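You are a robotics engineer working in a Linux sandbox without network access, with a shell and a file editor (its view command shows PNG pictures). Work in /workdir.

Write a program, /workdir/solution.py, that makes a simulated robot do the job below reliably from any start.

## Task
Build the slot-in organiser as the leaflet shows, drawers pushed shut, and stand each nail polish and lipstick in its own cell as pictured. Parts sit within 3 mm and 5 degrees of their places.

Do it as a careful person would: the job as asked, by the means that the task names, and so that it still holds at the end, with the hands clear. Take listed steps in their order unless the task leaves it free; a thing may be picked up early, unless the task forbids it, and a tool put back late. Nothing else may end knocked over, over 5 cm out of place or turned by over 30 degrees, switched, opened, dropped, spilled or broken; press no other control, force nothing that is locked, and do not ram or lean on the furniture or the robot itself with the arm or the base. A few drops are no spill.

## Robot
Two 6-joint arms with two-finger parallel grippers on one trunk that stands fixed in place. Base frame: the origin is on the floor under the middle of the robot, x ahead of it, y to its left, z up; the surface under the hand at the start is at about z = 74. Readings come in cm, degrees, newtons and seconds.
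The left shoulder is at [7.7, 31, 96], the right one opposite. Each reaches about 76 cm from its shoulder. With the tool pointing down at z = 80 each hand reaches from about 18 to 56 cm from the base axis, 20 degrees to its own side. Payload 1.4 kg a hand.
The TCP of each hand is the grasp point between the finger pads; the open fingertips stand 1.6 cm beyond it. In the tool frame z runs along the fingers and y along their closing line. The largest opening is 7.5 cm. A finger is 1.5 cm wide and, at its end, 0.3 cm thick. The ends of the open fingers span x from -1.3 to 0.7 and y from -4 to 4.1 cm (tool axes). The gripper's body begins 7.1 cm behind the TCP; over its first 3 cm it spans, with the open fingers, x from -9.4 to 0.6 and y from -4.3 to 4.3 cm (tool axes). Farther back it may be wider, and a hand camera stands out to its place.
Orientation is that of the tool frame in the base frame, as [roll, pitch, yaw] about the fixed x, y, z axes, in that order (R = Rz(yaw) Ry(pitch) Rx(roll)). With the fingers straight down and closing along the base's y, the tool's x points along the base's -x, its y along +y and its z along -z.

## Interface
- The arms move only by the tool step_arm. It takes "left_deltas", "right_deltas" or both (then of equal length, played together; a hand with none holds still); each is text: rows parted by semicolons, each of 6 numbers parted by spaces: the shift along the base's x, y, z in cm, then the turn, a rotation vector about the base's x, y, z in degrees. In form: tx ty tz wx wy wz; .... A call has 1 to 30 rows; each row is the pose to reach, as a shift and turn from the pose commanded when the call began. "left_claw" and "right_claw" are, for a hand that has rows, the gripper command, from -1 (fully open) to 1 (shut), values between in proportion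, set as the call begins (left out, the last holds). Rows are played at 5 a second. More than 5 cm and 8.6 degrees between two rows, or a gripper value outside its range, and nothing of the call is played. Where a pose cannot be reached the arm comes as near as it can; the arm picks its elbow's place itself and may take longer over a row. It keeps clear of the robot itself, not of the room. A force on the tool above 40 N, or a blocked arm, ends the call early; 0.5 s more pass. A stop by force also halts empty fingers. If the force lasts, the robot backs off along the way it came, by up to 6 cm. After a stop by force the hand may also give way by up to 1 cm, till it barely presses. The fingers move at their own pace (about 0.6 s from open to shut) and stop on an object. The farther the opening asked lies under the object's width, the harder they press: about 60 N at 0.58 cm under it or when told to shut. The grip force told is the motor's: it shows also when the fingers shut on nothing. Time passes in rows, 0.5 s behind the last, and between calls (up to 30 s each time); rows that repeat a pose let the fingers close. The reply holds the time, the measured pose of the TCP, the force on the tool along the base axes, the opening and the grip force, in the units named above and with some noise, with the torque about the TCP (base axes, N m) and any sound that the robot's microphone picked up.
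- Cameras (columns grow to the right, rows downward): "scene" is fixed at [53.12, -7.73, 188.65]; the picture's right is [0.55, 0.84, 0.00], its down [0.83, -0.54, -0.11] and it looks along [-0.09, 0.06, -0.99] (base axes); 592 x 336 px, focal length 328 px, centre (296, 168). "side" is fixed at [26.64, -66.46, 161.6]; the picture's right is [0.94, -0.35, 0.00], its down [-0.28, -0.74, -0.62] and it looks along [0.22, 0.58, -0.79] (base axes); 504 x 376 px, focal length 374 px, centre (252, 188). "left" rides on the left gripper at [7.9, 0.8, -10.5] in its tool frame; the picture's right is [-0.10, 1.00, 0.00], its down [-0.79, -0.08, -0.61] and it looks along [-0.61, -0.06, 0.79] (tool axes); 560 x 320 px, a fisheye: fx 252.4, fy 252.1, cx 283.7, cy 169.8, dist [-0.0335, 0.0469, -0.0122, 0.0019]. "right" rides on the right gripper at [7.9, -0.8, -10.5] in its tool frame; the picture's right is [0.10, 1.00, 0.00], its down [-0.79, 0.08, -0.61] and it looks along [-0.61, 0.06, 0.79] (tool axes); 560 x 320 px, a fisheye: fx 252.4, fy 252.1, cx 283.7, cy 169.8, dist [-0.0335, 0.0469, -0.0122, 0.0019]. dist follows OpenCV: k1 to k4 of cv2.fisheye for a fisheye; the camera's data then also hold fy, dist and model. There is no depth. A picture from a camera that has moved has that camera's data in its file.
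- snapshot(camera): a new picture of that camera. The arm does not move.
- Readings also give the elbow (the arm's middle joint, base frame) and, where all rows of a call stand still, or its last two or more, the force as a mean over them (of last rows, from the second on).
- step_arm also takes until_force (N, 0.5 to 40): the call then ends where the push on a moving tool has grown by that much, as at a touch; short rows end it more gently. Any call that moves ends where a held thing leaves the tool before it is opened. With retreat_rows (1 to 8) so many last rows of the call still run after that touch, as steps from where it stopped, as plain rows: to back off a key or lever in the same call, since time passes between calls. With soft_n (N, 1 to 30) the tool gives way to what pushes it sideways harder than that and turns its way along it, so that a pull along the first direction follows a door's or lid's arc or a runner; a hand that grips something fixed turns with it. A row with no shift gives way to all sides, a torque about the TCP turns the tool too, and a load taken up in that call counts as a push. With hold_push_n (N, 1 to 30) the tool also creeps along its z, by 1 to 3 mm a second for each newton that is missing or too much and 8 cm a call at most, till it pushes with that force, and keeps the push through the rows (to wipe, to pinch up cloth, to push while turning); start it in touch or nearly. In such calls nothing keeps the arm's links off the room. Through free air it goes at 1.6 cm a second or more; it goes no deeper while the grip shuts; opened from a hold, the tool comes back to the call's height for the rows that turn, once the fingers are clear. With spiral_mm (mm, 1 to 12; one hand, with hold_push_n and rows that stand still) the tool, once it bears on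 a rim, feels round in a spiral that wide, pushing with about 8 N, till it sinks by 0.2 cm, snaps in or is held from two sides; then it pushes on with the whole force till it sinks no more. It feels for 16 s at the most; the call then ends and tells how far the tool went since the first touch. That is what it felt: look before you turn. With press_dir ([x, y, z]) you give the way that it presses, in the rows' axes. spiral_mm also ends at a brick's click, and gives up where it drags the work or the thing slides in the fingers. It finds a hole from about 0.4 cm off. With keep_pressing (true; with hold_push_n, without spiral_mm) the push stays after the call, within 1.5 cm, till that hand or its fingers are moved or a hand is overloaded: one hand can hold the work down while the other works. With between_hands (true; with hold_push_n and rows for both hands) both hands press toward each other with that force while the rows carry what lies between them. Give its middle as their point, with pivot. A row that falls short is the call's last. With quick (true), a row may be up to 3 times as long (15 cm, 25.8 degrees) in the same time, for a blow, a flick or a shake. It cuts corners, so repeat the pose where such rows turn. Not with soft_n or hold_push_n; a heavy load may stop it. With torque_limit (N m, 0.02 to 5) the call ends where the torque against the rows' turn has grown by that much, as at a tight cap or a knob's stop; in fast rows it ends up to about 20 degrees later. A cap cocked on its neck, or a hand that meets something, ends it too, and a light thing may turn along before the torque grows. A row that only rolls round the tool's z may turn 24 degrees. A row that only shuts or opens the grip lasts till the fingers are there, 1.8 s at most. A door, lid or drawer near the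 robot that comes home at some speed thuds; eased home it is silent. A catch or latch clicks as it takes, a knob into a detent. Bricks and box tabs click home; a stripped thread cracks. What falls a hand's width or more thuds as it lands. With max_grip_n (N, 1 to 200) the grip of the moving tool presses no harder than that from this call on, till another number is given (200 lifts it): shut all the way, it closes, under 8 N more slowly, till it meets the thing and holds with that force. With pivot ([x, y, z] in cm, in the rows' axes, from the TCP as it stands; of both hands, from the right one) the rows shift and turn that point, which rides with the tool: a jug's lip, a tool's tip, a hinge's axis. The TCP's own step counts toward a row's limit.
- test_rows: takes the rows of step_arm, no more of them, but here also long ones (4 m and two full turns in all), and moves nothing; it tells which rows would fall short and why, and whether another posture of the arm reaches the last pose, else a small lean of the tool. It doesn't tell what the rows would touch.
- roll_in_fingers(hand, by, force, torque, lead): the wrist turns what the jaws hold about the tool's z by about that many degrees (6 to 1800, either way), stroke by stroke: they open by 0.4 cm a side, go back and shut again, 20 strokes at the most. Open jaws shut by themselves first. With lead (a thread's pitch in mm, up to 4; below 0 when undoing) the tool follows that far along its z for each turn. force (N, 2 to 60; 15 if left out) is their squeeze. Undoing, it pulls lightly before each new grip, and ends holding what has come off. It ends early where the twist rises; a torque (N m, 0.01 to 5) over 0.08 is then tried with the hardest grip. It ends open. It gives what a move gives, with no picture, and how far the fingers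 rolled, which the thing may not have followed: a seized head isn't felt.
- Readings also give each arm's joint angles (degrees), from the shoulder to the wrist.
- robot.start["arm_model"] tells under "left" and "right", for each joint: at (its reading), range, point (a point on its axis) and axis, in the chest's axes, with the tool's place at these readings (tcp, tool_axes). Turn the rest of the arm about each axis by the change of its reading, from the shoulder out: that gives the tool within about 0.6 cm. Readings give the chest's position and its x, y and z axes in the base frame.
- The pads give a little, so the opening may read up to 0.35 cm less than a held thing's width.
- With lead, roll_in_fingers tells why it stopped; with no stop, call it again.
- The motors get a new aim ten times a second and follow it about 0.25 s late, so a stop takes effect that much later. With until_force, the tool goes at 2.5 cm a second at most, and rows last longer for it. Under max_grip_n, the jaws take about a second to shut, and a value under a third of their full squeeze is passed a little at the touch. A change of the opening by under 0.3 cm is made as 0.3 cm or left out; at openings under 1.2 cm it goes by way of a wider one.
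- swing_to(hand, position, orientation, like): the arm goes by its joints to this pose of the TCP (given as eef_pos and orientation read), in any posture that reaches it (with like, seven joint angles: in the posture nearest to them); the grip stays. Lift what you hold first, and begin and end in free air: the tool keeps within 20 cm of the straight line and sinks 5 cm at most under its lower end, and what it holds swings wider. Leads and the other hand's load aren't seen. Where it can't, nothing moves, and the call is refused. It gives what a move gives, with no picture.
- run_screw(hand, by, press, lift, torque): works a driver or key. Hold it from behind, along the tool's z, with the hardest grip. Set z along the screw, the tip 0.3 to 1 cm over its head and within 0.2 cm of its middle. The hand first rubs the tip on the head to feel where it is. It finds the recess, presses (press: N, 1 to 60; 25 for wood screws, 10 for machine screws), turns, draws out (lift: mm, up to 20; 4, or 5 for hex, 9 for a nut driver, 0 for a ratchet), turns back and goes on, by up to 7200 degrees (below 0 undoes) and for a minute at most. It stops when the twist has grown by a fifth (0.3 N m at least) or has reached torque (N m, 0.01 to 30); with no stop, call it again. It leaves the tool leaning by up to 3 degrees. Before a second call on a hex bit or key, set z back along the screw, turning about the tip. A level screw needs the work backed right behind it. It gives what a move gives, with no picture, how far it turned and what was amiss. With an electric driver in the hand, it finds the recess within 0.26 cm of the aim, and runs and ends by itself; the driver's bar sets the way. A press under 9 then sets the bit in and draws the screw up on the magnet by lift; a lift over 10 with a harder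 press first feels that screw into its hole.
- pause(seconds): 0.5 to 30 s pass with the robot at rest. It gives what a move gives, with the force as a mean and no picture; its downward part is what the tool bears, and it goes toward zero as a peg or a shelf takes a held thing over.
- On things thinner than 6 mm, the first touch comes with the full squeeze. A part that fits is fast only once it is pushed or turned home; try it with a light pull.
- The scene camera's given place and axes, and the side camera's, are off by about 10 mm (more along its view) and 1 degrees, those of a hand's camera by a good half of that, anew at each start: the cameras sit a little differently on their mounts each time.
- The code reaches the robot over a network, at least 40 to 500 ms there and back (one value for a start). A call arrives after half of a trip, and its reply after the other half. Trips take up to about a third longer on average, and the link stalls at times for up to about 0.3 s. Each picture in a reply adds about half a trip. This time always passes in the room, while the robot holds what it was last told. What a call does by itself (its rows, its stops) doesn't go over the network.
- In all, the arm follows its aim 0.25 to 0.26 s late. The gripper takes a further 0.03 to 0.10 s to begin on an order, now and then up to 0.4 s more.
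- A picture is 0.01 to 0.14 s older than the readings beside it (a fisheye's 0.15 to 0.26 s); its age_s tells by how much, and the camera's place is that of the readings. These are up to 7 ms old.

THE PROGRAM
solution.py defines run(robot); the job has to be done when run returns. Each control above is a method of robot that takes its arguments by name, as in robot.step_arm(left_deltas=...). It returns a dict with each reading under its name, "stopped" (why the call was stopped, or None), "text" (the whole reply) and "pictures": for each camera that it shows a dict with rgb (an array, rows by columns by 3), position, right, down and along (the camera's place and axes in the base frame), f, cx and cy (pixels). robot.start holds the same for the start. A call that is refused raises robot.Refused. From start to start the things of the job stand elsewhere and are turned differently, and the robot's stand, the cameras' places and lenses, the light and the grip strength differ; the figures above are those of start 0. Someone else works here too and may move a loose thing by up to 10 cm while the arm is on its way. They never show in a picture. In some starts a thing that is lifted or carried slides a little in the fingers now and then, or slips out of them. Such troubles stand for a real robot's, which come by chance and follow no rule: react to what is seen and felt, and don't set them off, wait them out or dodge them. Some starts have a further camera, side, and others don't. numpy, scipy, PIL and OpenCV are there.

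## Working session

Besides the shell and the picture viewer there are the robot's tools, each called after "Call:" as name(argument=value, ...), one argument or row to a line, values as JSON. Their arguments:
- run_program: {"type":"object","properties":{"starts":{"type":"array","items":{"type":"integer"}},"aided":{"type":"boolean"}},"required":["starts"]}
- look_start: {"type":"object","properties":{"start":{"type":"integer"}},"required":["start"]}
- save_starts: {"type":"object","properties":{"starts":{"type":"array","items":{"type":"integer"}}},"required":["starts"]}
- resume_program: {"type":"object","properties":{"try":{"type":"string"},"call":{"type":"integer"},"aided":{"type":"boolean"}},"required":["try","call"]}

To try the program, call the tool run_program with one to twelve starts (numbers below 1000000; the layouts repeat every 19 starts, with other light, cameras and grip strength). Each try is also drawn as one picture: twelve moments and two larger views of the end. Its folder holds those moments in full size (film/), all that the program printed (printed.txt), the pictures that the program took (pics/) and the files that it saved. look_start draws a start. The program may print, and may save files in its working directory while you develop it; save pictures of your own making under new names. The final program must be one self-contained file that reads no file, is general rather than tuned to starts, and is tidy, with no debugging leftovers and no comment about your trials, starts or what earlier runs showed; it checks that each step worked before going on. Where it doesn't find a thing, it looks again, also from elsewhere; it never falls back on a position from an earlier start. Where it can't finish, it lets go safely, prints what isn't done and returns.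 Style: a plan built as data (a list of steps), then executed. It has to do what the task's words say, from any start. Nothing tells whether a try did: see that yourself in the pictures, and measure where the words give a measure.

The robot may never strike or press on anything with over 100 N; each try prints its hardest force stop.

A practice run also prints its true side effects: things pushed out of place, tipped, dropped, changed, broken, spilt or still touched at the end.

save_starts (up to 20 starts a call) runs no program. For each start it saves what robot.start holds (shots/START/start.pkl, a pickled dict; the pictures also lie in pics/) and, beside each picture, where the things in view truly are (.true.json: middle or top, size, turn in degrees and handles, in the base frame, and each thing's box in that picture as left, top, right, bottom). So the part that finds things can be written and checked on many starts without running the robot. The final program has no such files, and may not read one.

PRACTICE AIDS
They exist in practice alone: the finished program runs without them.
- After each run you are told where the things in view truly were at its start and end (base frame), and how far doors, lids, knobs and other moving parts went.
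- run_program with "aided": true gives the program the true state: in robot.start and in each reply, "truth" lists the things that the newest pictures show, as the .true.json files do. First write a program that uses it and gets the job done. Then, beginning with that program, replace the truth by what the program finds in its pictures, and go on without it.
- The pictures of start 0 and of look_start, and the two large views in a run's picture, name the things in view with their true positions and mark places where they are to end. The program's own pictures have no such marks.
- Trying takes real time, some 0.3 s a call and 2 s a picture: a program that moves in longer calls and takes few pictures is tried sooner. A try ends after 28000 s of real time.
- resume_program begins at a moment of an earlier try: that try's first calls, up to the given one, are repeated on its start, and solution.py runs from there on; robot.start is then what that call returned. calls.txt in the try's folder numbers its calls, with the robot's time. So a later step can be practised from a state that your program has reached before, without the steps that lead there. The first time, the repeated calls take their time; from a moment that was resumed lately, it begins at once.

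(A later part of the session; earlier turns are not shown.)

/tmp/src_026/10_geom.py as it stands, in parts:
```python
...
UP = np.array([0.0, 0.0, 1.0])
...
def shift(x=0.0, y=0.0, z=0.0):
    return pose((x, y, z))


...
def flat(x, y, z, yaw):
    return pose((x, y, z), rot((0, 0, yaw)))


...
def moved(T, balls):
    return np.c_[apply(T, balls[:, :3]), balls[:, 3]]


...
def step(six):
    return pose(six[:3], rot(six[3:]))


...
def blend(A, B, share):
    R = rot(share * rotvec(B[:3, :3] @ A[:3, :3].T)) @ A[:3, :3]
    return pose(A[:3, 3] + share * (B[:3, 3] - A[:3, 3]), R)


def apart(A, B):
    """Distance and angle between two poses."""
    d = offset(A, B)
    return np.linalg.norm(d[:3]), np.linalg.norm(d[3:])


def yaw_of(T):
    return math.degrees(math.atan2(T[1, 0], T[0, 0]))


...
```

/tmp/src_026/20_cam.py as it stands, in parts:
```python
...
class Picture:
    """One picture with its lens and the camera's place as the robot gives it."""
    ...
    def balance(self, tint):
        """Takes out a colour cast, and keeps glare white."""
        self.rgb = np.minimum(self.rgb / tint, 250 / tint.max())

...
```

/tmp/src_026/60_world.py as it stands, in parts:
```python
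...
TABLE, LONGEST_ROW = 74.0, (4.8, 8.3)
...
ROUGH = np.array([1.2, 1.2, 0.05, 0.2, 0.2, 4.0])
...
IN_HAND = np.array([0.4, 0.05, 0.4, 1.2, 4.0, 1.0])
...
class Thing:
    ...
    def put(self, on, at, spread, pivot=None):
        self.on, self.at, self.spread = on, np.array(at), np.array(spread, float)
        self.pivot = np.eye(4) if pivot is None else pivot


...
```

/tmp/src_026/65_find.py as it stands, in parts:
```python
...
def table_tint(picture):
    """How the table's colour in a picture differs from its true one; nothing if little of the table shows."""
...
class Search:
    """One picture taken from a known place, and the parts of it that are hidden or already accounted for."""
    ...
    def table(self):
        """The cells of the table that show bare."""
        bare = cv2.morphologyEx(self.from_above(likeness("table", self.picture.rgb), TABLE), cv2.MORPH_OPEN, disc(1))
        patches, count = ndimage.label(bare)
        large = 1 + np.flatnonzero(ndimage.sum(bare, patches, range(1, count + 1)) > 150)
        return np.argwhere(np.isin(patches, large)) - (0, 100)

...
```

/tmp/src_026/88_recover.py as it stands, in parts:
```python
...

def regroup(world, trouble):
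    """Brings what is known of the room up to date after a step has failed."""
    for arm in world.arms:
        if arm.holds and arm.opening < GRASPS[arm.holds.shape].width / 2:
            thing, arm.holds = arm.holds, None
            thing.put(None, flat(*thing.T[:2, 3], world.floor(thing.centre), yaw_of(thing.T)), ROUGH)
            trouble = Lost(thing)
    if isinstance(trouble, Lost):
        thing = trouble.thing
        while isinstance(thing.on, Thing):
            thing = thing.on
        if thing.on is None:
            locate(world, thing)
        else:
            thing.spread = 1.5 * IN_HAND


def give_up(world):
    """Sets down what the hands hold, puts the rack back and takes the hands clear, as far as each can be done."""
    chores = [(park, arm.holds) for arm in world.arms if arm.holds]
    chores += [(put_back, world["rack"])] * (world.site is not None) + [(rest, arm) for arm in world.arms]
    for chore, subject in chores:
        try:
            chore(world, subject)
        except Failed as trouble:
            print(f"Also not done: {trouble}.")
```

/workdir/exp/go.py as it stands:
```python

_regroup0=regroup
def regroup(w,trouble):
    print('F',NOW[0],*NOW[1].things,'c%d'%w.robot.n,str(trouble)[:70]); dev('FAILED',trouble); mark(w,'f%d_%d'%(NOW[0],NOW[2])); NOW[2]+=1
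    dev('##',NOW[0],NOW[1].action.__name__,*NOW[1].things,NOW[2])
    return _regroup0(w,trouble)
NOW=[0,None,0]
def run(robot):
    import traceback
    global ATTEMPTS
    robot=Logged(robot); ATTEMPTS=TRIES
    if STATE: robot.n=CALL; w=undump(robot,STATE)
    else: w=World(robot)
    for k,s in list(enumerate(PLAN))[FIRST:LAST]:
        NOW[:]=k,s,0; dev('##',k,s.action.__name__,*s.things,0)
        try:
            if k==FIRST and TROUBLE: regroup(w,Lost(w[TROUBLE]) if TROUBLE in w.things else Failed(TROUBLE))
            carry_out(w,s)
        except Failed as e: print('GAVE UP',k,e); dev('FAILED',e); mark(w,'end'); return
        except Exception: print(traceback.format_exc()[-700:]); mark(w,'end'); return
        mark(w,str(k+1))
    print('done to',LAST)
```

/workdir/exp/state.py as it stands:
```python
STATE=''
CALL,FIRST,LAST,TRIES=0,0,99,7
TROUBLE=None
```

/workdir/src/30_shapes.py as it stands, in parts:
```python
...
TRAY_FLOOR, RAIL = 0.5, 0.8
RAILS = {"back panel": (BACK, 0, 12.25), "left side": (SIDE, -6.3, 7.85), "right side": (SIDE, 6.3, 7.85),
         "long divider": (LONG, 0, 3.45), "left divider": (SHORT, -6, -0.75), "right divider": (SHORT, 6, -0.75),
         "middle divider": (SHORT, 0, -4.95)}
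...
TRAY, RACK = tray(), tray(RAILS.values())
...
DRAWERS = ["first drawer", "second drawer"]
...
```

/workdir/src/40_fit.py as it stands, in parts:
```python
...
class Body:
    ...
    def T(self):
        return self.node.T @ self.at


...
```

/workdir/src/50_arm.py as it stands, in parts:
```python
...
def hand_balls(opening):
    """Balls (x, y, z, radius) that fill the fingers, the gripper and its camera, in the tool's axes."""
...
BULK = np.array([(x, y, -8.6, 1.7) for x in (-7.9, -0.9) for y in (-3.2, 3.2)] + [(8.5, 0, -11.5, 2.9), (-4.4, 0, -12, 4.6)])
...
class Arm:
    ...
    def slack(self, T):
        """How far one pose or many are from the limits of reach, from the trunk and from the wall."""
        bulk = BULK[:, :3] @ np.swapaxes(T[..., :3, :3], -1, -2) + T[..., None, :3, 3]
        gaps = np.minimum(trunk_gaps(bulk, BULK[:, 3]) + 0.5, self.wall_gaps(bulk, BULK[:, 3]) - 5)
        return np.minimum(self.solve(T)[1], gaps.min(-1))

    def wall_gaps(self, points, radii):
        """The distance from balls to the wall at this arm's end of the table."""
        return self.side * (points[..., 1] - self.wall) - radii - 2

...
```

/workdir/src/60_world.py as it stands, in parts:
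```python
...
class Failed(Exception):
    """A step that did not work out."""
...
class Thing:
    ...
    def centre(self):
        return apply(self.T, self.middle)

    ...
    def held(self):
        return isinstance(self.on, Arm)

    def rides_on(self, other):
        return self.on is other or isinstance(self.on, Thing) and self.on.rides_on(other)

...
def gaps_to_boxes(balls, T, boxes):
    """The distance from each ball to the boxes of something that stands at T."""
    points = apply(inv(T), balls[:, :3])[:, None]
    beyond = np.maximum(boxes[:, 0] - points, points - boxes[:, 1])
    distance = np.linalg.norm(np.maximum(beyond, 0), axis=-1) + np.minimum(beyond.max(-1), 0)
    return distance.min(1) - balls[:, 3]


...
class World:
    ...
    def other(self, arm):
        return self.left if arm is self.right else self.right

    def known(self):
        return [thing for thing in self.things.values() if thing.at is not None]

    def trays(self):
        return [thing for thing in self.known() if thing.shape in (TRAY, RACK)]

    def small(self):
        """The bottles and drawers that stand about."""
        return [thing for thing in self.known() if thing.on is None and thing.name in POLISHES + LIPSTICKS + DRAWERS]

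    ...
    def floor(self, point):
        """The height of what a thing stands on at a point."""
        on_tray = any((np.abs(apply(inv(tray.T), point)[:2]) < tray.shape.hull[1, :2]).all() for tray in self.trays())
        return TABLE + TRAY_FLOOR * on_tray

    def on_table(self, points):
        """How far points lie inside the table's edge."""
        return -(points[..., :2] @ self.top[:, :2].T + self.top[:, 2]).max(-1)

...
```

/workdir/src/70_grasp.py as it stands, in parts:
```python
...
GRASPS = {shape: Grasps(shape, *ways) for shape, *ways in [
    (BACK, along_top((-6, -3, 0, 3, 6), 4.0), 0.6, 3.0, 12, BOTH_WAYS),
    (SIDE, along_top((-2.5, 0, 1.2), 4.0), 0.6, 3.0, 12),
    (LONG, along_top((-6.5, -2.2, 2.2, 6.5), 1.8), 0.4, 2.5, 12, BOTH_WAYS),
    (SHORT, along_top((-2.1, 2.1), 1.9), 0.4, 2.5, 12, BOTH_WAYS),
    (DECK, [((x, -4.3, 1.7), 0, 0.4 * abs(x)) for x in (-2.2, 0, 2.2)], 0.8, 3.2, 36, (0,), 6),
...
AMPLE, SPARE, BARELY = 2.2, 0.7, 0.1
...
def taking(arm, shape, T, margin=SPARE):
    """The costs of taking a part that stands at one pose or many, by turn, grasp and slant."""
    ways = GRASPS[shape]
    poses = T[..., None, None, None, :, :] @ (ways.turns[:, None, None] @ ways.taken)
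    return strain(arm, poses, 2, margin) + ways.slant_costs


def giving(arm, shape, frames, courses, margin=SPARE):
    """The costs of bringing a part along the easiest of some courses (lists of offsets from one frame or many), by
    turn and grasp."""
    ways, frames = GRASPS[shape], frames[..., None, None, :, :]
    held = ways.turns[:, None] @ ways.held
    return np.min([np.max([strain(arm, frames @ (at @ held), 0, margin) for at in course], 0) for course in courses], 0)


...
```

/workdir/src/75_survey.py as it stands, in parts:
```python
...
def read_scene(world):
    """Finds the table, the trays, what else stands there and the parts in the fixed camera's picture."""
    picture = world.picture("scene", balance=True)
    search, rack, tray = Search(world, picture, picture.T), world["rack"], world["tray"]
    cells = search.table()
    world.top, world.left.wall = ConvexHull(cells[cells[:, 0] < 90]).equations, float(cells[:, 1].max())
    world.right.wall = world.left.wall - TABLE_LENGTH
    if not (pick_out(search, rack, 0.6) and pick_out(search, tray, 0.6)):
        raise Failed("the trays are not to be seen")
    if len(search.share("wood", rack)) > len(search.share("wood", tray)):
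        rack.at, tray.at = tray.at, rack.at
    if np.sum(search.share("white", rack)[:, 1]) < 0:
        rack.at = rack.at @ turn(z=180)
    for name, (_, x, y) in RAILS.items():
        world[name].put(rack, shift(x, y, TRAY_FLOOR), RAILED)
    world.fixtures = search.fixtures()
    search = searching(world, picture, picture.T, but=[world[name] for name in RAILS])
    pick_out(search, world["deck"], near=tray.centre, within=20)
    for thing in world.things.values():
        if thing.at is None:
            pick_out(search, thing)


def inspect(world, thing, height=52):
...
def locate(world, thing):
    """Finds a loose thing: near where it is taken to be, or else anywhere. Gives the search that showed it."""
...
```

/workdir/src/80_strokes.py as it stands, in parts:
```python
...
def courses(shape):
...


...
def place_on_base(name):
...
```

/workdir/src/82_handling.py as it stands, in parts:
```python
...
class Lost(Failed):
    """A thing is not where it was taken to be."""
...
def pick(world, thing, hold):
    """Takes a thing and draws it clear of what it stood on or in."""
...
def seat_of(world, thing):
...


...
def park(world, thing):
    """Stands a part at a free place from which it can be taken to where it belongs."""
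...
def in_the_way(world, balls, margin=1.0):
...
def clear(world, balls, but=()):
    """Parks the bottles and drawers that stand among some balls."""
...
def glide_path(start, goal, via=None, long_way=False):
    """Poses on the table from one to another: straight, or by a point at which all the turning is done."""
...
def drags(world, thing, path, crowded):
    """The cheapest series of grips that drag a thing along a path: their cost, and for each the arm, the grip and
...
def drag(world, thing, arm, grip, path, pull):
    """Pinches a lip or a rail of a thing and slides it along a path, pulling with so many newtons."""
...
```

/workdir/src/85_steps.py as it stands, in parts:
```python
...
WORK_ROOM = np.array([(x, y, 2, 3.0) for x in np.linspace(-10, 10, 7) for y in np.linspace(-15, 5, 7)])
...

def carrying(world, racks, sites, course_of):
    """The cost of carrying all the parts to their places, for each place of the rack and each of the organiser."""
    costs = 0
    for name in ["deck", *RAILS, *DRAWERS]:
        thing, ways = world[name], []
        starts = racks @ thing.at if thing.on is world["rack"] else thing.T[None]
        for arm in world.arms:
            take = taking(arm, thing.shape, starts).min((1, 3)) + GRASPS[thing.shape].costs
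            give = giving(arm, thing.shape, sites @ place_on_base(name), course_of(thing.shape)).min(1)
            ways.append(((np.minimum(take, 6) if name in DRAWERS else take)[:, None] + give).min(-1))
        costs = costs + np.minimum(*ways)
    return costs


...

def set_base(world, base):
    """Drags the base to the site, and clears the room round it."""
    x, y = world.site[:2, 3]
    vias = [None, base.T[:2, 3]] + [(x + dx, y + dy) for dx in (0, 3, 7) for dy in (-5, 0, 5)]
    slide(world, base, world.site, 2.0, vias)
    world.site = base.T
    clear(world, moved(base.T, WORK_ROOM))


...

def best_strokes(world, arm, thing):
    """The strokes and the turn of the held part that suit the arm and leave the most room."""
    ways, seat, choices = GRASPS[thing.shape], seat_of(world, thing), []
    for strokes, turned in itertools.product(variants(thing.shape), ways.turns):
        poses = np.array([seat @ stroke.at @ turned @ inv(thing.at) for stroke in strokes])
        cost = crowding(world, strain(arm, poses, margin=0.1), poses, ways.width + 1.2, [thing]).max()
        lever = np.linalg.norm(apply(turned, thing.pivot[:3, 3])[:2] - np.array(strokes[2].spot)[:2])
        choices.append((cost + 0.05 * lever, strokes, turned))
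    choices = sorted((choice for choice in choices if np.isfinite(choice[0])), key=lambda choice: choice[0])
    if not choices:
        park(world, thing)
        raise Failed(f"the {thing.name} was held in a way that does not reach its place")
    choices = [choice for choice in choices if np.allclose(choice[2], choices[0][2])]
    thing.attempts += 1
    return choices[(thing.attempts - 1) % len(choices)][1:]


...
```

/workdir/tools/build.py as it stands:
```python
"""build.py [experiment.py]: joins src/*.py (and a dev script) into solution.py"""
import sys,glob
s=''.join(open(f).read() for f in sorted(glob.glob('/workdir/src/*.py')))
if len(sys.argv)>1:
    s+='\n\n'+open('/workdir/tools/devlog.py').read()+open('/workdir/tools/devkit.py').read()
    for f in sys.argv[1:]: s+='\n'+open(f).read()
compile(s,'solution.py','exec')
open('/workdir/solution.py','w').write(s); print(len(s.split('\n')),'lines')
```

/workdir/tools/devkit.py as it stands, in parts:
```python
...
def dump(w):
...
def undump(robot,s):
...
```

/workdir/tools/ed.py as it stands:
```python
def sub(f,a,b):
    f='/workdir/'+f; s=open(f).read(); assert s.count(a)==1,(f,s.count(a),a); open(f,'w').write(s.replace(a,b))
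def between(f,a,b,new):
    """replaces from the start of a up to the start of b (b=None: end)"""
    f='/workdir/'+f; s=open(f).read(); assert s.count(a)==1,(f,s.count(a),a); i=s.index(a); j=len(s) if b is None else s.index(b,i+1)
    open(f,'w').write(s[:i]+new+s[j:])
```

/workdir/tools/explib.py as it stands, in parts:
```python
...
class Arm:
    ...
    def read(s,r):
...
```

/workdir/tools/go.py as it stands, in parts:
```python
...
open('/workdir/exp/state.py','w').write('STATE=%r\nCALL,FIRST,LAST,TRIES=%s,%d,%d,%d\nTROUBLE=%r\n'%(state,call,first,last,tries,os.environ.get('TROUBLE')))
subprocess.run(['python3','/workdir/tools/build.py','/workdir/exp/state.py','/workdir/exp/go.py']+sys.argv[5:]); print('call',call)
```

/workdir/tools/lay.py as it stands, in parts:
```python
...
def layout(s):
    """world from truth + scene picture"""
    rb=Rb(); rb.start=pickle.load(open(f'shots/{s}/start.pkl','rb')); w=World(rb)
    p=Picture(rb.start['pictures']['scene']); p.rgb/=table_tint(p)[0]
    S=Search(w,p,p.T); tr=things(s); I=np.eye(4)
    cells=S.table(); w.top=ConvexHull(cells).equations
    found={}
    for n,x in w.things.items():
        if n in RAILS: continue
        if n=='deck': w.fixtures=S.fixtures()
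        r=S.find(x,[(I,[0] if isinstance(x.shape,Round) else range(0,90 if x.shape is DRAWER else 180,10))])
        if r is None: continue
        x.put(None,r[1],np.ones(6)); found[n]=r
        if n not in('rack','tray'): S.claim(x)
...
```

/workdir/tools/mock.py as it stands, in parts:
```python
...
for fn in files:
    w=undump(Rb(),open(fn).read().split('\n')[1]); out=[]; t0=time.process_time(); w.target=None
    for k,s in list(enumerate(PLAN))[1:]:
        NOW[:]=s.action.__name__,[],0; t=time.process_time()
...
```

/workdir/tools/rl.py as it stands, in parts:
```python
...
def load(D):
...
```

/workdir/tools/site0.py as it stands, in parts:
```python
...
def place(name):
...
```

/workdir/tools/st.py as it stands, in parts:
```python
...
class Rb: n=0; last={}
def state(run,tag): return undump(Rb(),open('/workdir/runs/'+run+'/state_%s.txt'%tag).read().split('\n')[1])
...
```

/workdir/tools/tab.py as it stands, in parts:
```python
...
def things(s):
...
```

```bash
cd /workdir; cat > /tmp/e4.py <<'EOF'
exec(open('/workdir/tools/ed.py').read())
between('src/85_steps.py','def carrying(world','def set_base','''def carrying(world, racks, sites, course_of, margin):
    """The cost of carrying the remaining parts to their places, for each place of the rack and of the organiser."""
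    costs = np.zeros((len(racks), len(sites)))
    for name in ["deck", *RAILS, *DRAWERS]:
        thing, ways = world[name], []
        if thing.rides_on(world["base"]):
            continue
        starts = racks @ thing.at if thing.on is world["rack"] else thing.T[None]
        for arm in world.arms:
            take = taking(arm, thing.shape, starts, margin).min((1, 3)) + GRASPS[thing.shape].costs
            give = giving(arm, thing.shape, sites @ place_on_base(name), course_of(thing.shape), margin).min(1)
            ways.append(((np.minimum(take, 6) if name in DRAWERS else take)[:, None] + give).min(-1))
        costs += np.minimum(*ways)
    return costs


def free_sites(world, racks):
    """Places for the organiser beside the trays, with their costs; a base that carries parts stays where it is."""
    base = world["base"]
    if any(thing.on is base for thing in world.known()):
        return base.T[None], np.zeros(1)
    sites = np.array([base.T] + [flat(x, y, TABLE, yaw) for x in np.arange(33, 52, 1.5) for y in range(-28, 13, 2)
                                 for yaw in range(-135, -44, 15)])
    rim = np.array([(x, y, 0.5, 0.1) for x in np.linspace(-10.7, 10.7, 7) for y in np.linspace(-5.8, 5.8, 4)])
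    points = np.array([moved(T, rim) for T in sites])
    blocks = [(T, RACK.hull) for T in racks[[1, -1]]] + [(other.T, other.shape.hull) for other in world.trays() + world.fixtures]
    gap = np.min([gaps_to_boxes(points.reshape(-1, 4), T, hull[None]).reshape(len(sites), -1).min(1) for T, hull in blocks], 0)
    free = (gap > 1.5) & (world.on_table(points).min(1) > 1.5) & (sites[:, 0, 1] > 0.6)
    return sites[free], 4 / gap[free] + [0.7 * len(in_the_way(world, moved(T, WORK_ROOM))) for T in sites[free]]


def choose_site(world):
    """Decides where the organiser is to stand and how far the rack is to be drawn near, so that every part can be
    carried straight to its place."""
    rack = world["rack"]
    racks = np.array([rack.T] + [world.rack_home @ shift(y=-pull) for pull in np.arange(0, 18, 1.5)])
    racks = racks[world.on_table(racks[:, :3, 3]) > 6]
    pulls = np.array([apart(rack.T, T)[0] for T in racks])
    sites, costs = free_sites(world, racks)
    costs = costs + np.where(pulls > 0.1, 2 + 0.2 * pulls, 0)[:, None]
    for margin in (AMPLE, (AMPLE + SPARE) / 2, SPARE):
        best = np.argsort((costs + carrying(world, racks, sites, stations, margin)).min(0))[:40]
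        total = costs[:, best] + carrying(world, racks, sites[best], courses, margin)
        if np.isfinite(total).any():
            near, site = np.unravel_index(np.argmin(total), total.shape)
            world.site, world.rack_near = sites[best[site]], racks[near]
            swept = [moved(T, rack.balls) for T in racks[:max(near, 1) + 1]]
            world.kept_free = np.vstack([moved(world.site, WORK_ROOM)] + swept)
            return
    raise Failed("there is no place for the organiser that the hands can reach")


def slide(world, thing, goal, pull, within, vias=(None,)):
    """Drags a thing over the table till it is within so many cm and degrees of a goal."""
    fixed = [thing] + world.small() + [other for other in world.known() if other.on is thing]
    fixed += world.fixtures * (thing.shape is RACK)
    for _ in range(5):
        if (np.array(apart(thing.T, goal)) < within).all():
            return
        paths = [glide_path(thing.T, goal, via, long_way) for via in vias for long_way in (False, True)[:len(vias)]]
        rooms = [world.room(shift(z=0.2) @ path, thing.balls + (0, 0, 0.5, 0), fixed) for path in paths]
        ranked = [(drags(world, thing, path, False)[0] + 0.1 * len(path) + 0.7 * len(in_the_way(
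            world, np.vstack([moved(T, thing.balls) for T in path]))), k)
                  for k, (path, room) in enumerate(zip(paths, rooms)) if room.min() > min(0.6, room[0] - 0.2, room[-1] - 0.2)]
        plans = (drags(world, thing, paths[k], True) for _, k in sorted(ranked)[:6])
        plan = next((plan for cost, plan in plans if np.isfinite(cost)), None)
        if not plan:
            raise Failed(f"the {thing.name} cannot be dragged to its place")
        drag(world, thing, *plan[0], pull)
    raise Failed(f"the {thing.name} does not follow the hand")


''')
between('src/85_steps.py','    slide(world, base, world.site, 2.0, vias)','def best_strokes','''    slide(world, base, world.site, 2.0, (1.3, 5), vias)
    world.site = base.T
    clear(world, moved(base.T, WORK_ROOM))


def draw_near(world, rack):
    slide(world, rack, world.rack_near, 5.5, (1.3, 6))


def put_back(world, rack):
    far = apart(rack.T, world.rack_home)[0]
    if far > 3:
        slide(world, rack, blend(world.rack_home, rack.T, 1.5 / far), 5.5, (1.5, 10))


def fetch(world, thing):
    """Takes a thing in a grasp that also serves at its place; what hinders that is moved first."""
    for _ in range(4):
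        carry = functools.partial(choose, world, thing, seat_of(world, thing), courses(thing.shape))
        hold = carry() or thing not in world.small() and carry(margin=BARELY)
        if hold:
            return pick(world, thing, hold)
        hold = carry(but=world.small())
        if hold:
            ways = GRASPS[thing.shape]
            poses = [thing.T @ hold.take @ ways.taken[hold.index, hold.slant],
                     seat_of(world, thing) @ hold.give @ ways.held[hold.index]]
            clear(world, np.vstack([moved(T, hand_balls(ways.opening)) for T in poses]), but=[thing])
        elif thing in world.small():
            park(world, thing)
        else:
            choose_site(world)
            set_base(world, world["base"])
            draw_near(world, world["rack"])
    raise Failed(f"the {thing.name} cannot be carried to its place")


''')
sub('src/75_survey.py','''    for thing in world.things.values():
        if thing.at is None:
            locate(world, thing)
''','''    for thing in world.things.values():
        if thing.at is None:
            locate(world, thing)
    world.rack_home = world["rack"].T
''')
between('src/88_recover.py','def regroup','def give_up','''def regroup(world, step, trouble):
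    """Brings what is known of the room up to date after a step has failed, and frees the hands for it."""
    for arm in world.arms:
        if arm.holds and arm.opening < GRASPS[arm.holds.shape].width / 2:
            thing, arm.holds = arm.holds, None
            thing.put(None, flat(*thing.T[:2, 3], world.floor(thing.centre), yaw_of(thing.T)), ROUGH)
            trouble = Lost(thing)
    if isinstance(trouble, Lost):
        thing = trouble.thing
        if thing.on is world["rack"]:
            thing.put(thing.on, shift(*RAILS[thing.name][1:], TRAY_FLOOR), LEANING)
        while isinstance(thing.on, Thing):
            thing = thing.on
        if thing.on is None:
            locate(world, thing)
        else:
            thing.spread = 1.5 * IN_HAND
    for arm in world.arms:
        if arm.holds and arm.holds.name not in step.things:
            park(world, arm.holds)


''')
sub('src/90_plan.py','regroup(world, trouble)','regroup(world, step, trouble)')
sub('exp/go.py','def regroup(w,trouble):','def regroup(w,step,trouble):')
sub('exp/go.py','return _regroup0(w,trouble)','return _regroup0(w,step,trouble)')
sub('exp/go.py','regroup(w,Lost(','regroup(w,s,Lost(')
sub('tools/mock.py',"w.target=None\n","w.target=None; w.rack_home=w['rack'].T\n")
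EOF
python3 /tmp/e4.py; cat > /tmp/walls.py <<'EOF'
exec(open('/workdir/tools/st.py').read())
import pickle
class R0: pass
for n in range(19):
    r=R0(); r.start=pickle.load(open('/workdir/shots/%d/start.pkl'%n,'rb')); w=World(r)
    p=Picture(r.start['pictures']['scene']); p.balance(table_tint(p)[0]); c=Search(w,p,p.T).table()
    ws=undump(Rb(),open('/workdir/st/%d/s.txt'%n).read().split('\n')[1]); ws.left.wall=float(c[:,1].max())+ws.scene_shift[1]; ws.right.wall=ws.left.wall-160
    open('/workdir/st/%d/s.txt'%n,'w').write('0\n'+dump(ws))
    print(n,c[:,1].max(),c[:,1].min(),c[:,0].max(),'max thing y %.0f'%max(x.centre[1] for x in ws.known()),end=' | ')
EOF
cp -r st /tmp/st_backup; python3 /tmp/walls.py; grep -n "def table" -A8 src/65_find.py
```

```text
0 73 -82 99 max thing y 33 | 1 63 -72 99 max thing y 32 | 2 77 -80 99 max thing y 45 | 3 69 -75 99 max thing y 36 | 4 71 -86 99 max thing y 38 | 5 74 -84 99 max thing y 38 | 6 75 -82 99 max thing y 37 | 7 66 -87 99 max thing y 32 | 8 68 -55 99 max thing y 29 | 9 80 -77 99 max thing y 44 | 10 81 -78 99 max thing y 43 | 11 59 -95 99 max thing y 22 | 12 75 -81 99 max thing y 39 | 13 62 -95 99 max thing y 30 | 14 70 -87 99 max thing y 30 | 15 57 -97 99 max thing y 25 | 16 70 -89 99 max thing y 37 | 17 78 -81 99 max thing y 43 | 18 73 -86 99 max thing y 46 | 11:def table_tint(picture):
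12-    """How the table's colour in a picture differs from its true one; nothing if little of the table shows."""
13-    spots = apply(inv(picture.T), list(itertools.product(range(38, 80), range(-70, 70), [TABLE])))
14-    pixels = picture.project(spots)
15-    colours = picture.colours(pixels[picture.inside(pixels) & (spots[:, 2] > 1)])
16-    colours = colours[(colours.max(1) > 80) & (colours[:, 0] < 1.15 * colours[:, 1])]
17-    if len(colours) < 500:
18-        return []
19-    usual = np.median(colours, 0)
--
84:    def table(self):
85-        """The cells of the table that show bare."""
86-        bare = cv2.morphologyEx(self.from_above(likeness("table", self.picture.rgb), TABLE), cv2.MORPH_OPEN, disc(1))
87-        patches, count = ndimage.label(bare)
88-        large = 1 + np.flatnonzero(ndimage.sum(bare, patches, range(1, count + 1)) > 150)
89-        return np.argwhere(np.isin(patches, large)) - (0, 100)
90-
91-    def fixtures(self):
92-        """Boxes round the large pale things on the table."""
```

```bash
cd /workdir; python3 - <<'EOF'
exec(open('/workdir/tools/ed.py').read())
sub('src/75_survey.py','ConvexHull(cells[cells[:, 0] < 90])','ConvexHull(cells)')
EOF
export OMP_NUM_THREADS=1 OPENBLAS_NUM_THREADS=1; (python3 tools/mock.py st/{0,1,2,3,4,5,6,7,8,9}/s.txt > /tmp/m1.txt 2>&1 &  python3 tools/mock.py st/{10,11,12,13,14,15,16,17,18}/s.txt > /tmp/m2.txt 2>&1; wait); cat /tmp/m1.txt /tmp/m2.txt | sed 's/<HAND -\?[0-9.]*@drag>//g' | cut -c1-420
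```

```text
Traceback (most recent call last):
  File "/workdir/tools/mock.py", line 39, in <module>
    try: s.action(w,*map(w.things.get,s.things))
         ~~~~~~~~^^^^^^^^^^^^^^^^^^^^^^^^^^^^^^^
  File "/workdir/src/85_steps.py", line 239, in fit_in
    if misfit(thing, parent.T @ at) > 1:
       ~~~~~~^^^^^^^^^^^^^^^^^^^^^^
  File "/workdir/tools/devkit.py", line 80, in misfit
    r=_misfit0(thing,T); dev('   misfit %.2f'%r,f(offset(T,thing.T))); return r
  File "/workdir/src/85_steps.py", line 186, in misfit
    feet, leeway = np.zeros((1, 3)), leeway + (0.12, 0.12, 0) * np.maximum(0, thing.attempts - 2)
                                     ~~~~~~~^~~~~~~~~~~~~~~~~~~~~~~~~~~~~~~~~~~~~~~~~~~~~~~~~~~~~
ValueError: operands could not be broadcast together with shapes (3,) (0,) 
Traceback (most recent call last):
  File "/workdir/tools/mock.py", line 39, in <module>
    try: s.action(w,*map(w.things.get,s.things))
         ~~~~~~~~^^^^^^^^^^^^^^^^^^^^^^^^^^^^^^^
  File "/workdir/src/85_steps.py", line 239, in fit_in
    if misfit(thing, parent.T @ at) > 1:
       ~~~~~~^^^^^^^^^^^^^^^^^^^^^^
  File "/workdir/tools/devkit.py", line 80, in misfit
    r=_misfit0(thing,T); dev('   misfit %.2f'%r,f(offset(T,thing.T))); return r
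  File "/workdir/src/85_steps.py", line 186, in misfit
    feet, leeway = np.zeros((1, 3)), leeway + (0.12, 0.12, 0) * np.maximum(0, thing.attempts - 2)
                                     ~~~~~~~^~~~~~~~~~~~~~~~~~~~~~~~~~~~~~~~~~~~~~~~~~~~~~~~~~~~~
ValueError: operands could not be broadcast together with shapes (3,) (0,) 
```

```bash
cd /workdir; python3 - <<'EOF'
exec(open('/workdir/tools/ed.py').read())
sub('src/85_steps.py','leeway + (0.12, 0.12, 0) * np.maximum(0, thing.attempts - 2)','leeway + 0.12 * max(0, thing.attempts - 2) * (1 - UP)')
EOF
export OMP_NUM_THREADS=1 OPENBLAS_NUM_THREADS=1; (python3 tools/mock.py st/{0,1,2,3,4,5,6,7,8,9}/s.txt > /tmp/m1.txt 2>&1 &  python3 tools/mock.py st/{10,11,12,13,14,15,16,17,18}/s.txt > /tmp/m2.txt 2>&1; wait); cat /tmp/m1.txt /tmp/m2.txt | sed 's/<HAND -\?[0-9.]*@drag>//g' | cut -c1-420
```

```text
0 calls 300 pics 215 t 977 cpu 27 1:site(39,0|-90) pull 7.5 | 3:l:redlip l:rac  
1 calls 299 pics 213 t 977 cpu 23 1:site(38,-8|-120) pull 0.0 | 2:l:purlip r:bas r:yelpol
2 calls 310 pics 219 t 1024 cpu 22 1:site(44,4|-90) pull 13.5 | 3:l:redlip l:oralip l:rac  
3 calls 321 pics 223 t 1050 cpu 25 1:site(38,-6|-120) pull 4.5 | 2:r:bas r:pinlip | 3:l:redlip l:oralip l:rac  
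4 calls 313 pics 219 t 1050 cpu 26 1:site(42,0|-90) pull 13.5 | 2:r:secdra r:bas | 3:l:oralip l:rac 
5 calls 317 pics 222 t 1050 cpu 33 1:site(40,0|-90) pull 7.5 | 2:r:bas l:bas | 3:l:purlip l:rac  | 8:r:firdra r:firdra
6 calls 330 pics 227 t 1105 cpu 30 1:site(42,0|-90) pull 13.5 | 2:r:secdra l:pinlip r:oralip r:bas | 3:l:redlip l:rac  
7 calls 315 pics 219 t 1065 cpu 25 1:site(48,-12|-135) pull 15.0 | 2:r:yelpol r:bas  | 3:r:oralip l:rac  
8 calls 291 pics 211 t 946 cpu 25 1:site(38,-6|-105) pull 4.5 | 3:l:rac   | 16:l:rac  
9 calls 319 pics 223 t 1037 cpu 29 1:site(40,4|-90) pull 9.0 | 2:r:secdra r:bas | 3:l:pinlip l:purlip l:rac 
10 calls 307 pics 219 t 996 cpu 27 1:site(42,4|-90) pull 12.0 | 3:l:rac  | 7:r:firdra r:secdra r:dec
11 calls 332 pics 227 t 1093 cpu 23 1:site(40,-16|-135) pull 15.0 | 2:l:firdra r:bas r:pinlip r:purlip | 3:r:oralip l:rac  | 4:r:bacpan <UNREACHABLE -0.3@rest> <UNREACHABLE -0.1@travel> | 6:r:rigsid <UNREACHABLE -0.3@rest> <UNREACHABLE -0.1@travel> | 7:r:dec <UNREACHABLE -0.3@rest> | 9:<UNREACHABLE -0.3@rest> | 10:r:secdra <UNREACHABLE -0.1@travel> | 11:<UNREACHABLE -0.3@rest> | 13:r:lefdiv <UNREACHABLE -0.3@rest> <U
12 calls 319 pics 223 t 1058 cpu 25 1:site(44,2|-90) pull 15.0 | 2:r:secdra r:bas | 3:l:pinlip l:purlip l:rac 
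13 calls 352 pics 235 t 1177 cpu 24 1:site(48,-12|-135) pull 15.0 | 2:r:yelpol r:blupol r:bas  r:pinlip r:purlip | 3:l:oralip l:rac  | 7:r:secdra r:dec
14 calls 317 pics 223 t 1030 cpu 28 1:site(39,-4|-90) pull 9.0 | 3:l:redlip l:pinlip l:rac  | 8:r:firdra r:firdra
15 calls 343 pics 231 t 1147 cpu 30 1:site(40,-16|-135) pull 15.0 | 2:l:secdra r:bas r:pinlip | 3:l:purlip r:oralip l:rac  | 4:r:bacpan <UNREACHABLE -0.9@rest> <UNREACHABLE -0.9@travel> | 7:r:dec <UNREACHABLE -0.9@rest> <UNREACHABLE -0.5@travel> | 8:r:firdra r:firdra <UNREACHABLE -0.9@rest> <UNREACHABLE -0.8@travel> | 9:<UNREACHABLE -0.9@rest> | 10:l:secdra <UNREACHABLE -1.9@travel> | 11:<UNREACHABLE -0.9@rest> | 12:
16 calls 0 pics 0 t 0 cpu 3 FAILED 1 [] [] there is no place for the organiser that the hands can reach
17 calls 312 pics 219 t 1044 cpu 27 1:site(40,2|-90) pull 7.5 | 2:l:yelpol r:bas | 3:l:oralip l:rac 
18 calls 316 pics 222 t 1052 cpu 30 1:site(42,-2|-90) pull 15.0 | 2:r:bas r:bas | 3:l:redlip l:oralip l:rac 
```

```bash
cd /workdir; python3 - <<'EOF'
exec(open('/workdir/tools/ed.py').read())
sub('src/50_arm.py','self.wall_gaps(bulk, BULK[:, 3]) - 5)','self.wall_gaps(bulk, BULK[:, 3]) - 1)')
sub('src/50_arm.py','''        """The distance from balls to the wall at this arm's end of the table."""
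        return self.side * (points[..., 1] - self.wall) - radii - 2''','''        """The distance from balls to the wall at this arm's end of the table; the links need more room there."""
        return self.side * (points[..., 1] - self.wall) - radii - np.where(radii > 4, 5.5, 1)''')
exec(open('/workdir/tools/st.py').read())
w=state('026_start16','1'); w.left.wall=70+w.scene_shift[1]; w.right.wall=w.left.wall-160; open('/workdir/st/16/s.txt','w').write('0\n'+dump(w))
EOF
export OMP_NUM_THREADS=1 OPENBLAS_NUM_THREADS=1; (python3 tools/mock.py st/{11,13}/s.txt > /tmp/m1.txt 2>&1 &  python3 tools/mock.py st/{15,16}/s.txt > /tmp/m2.txt 2>&1; wait); cat /tmp/m1.txt /tmp/m2.txt | sed 's/<HAND -\?[0-9.]*@drag>//g' | cut -c1-620
```

```text
11 calls 332 pics 227 t 1093 cpu 28 1:site(40,-16|-135) pull 15.0 | 2:l:firdra r:bas r:pinlip r:purlip | 3:r:oralip l:rac 
13 calls 352 pics 235 t 1177 cpu 29 1:site(48,-12|-135) pull 15.0 | 2:r:yelpol r:blupol r:bas  r:pinlip r:purlip | 3:l:oralip l:rac  | 7:r:secdra r:dec
15 calls 343 pics 231 t 1146 cpu 30 1:site(40,-16|-135) pull 15.0 | 2:l:secdra r:bas r:pinlip | 3:l:purlip r:oralip l:rac  | 8:r:firdra r:firdra
16 calls 327 pics 227 t 1083 cpu 30 1:site(39,-4|-90) pull 9.0 | 2:r:yelpol l:purlip r:bas | 3:l:redlip l:oralip l:rac 
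```

```bash
cd /workdir; python3 tools/go.py 99 7; cp -r src /tmp/src_027
```

```text
2764 lines
call 0
```

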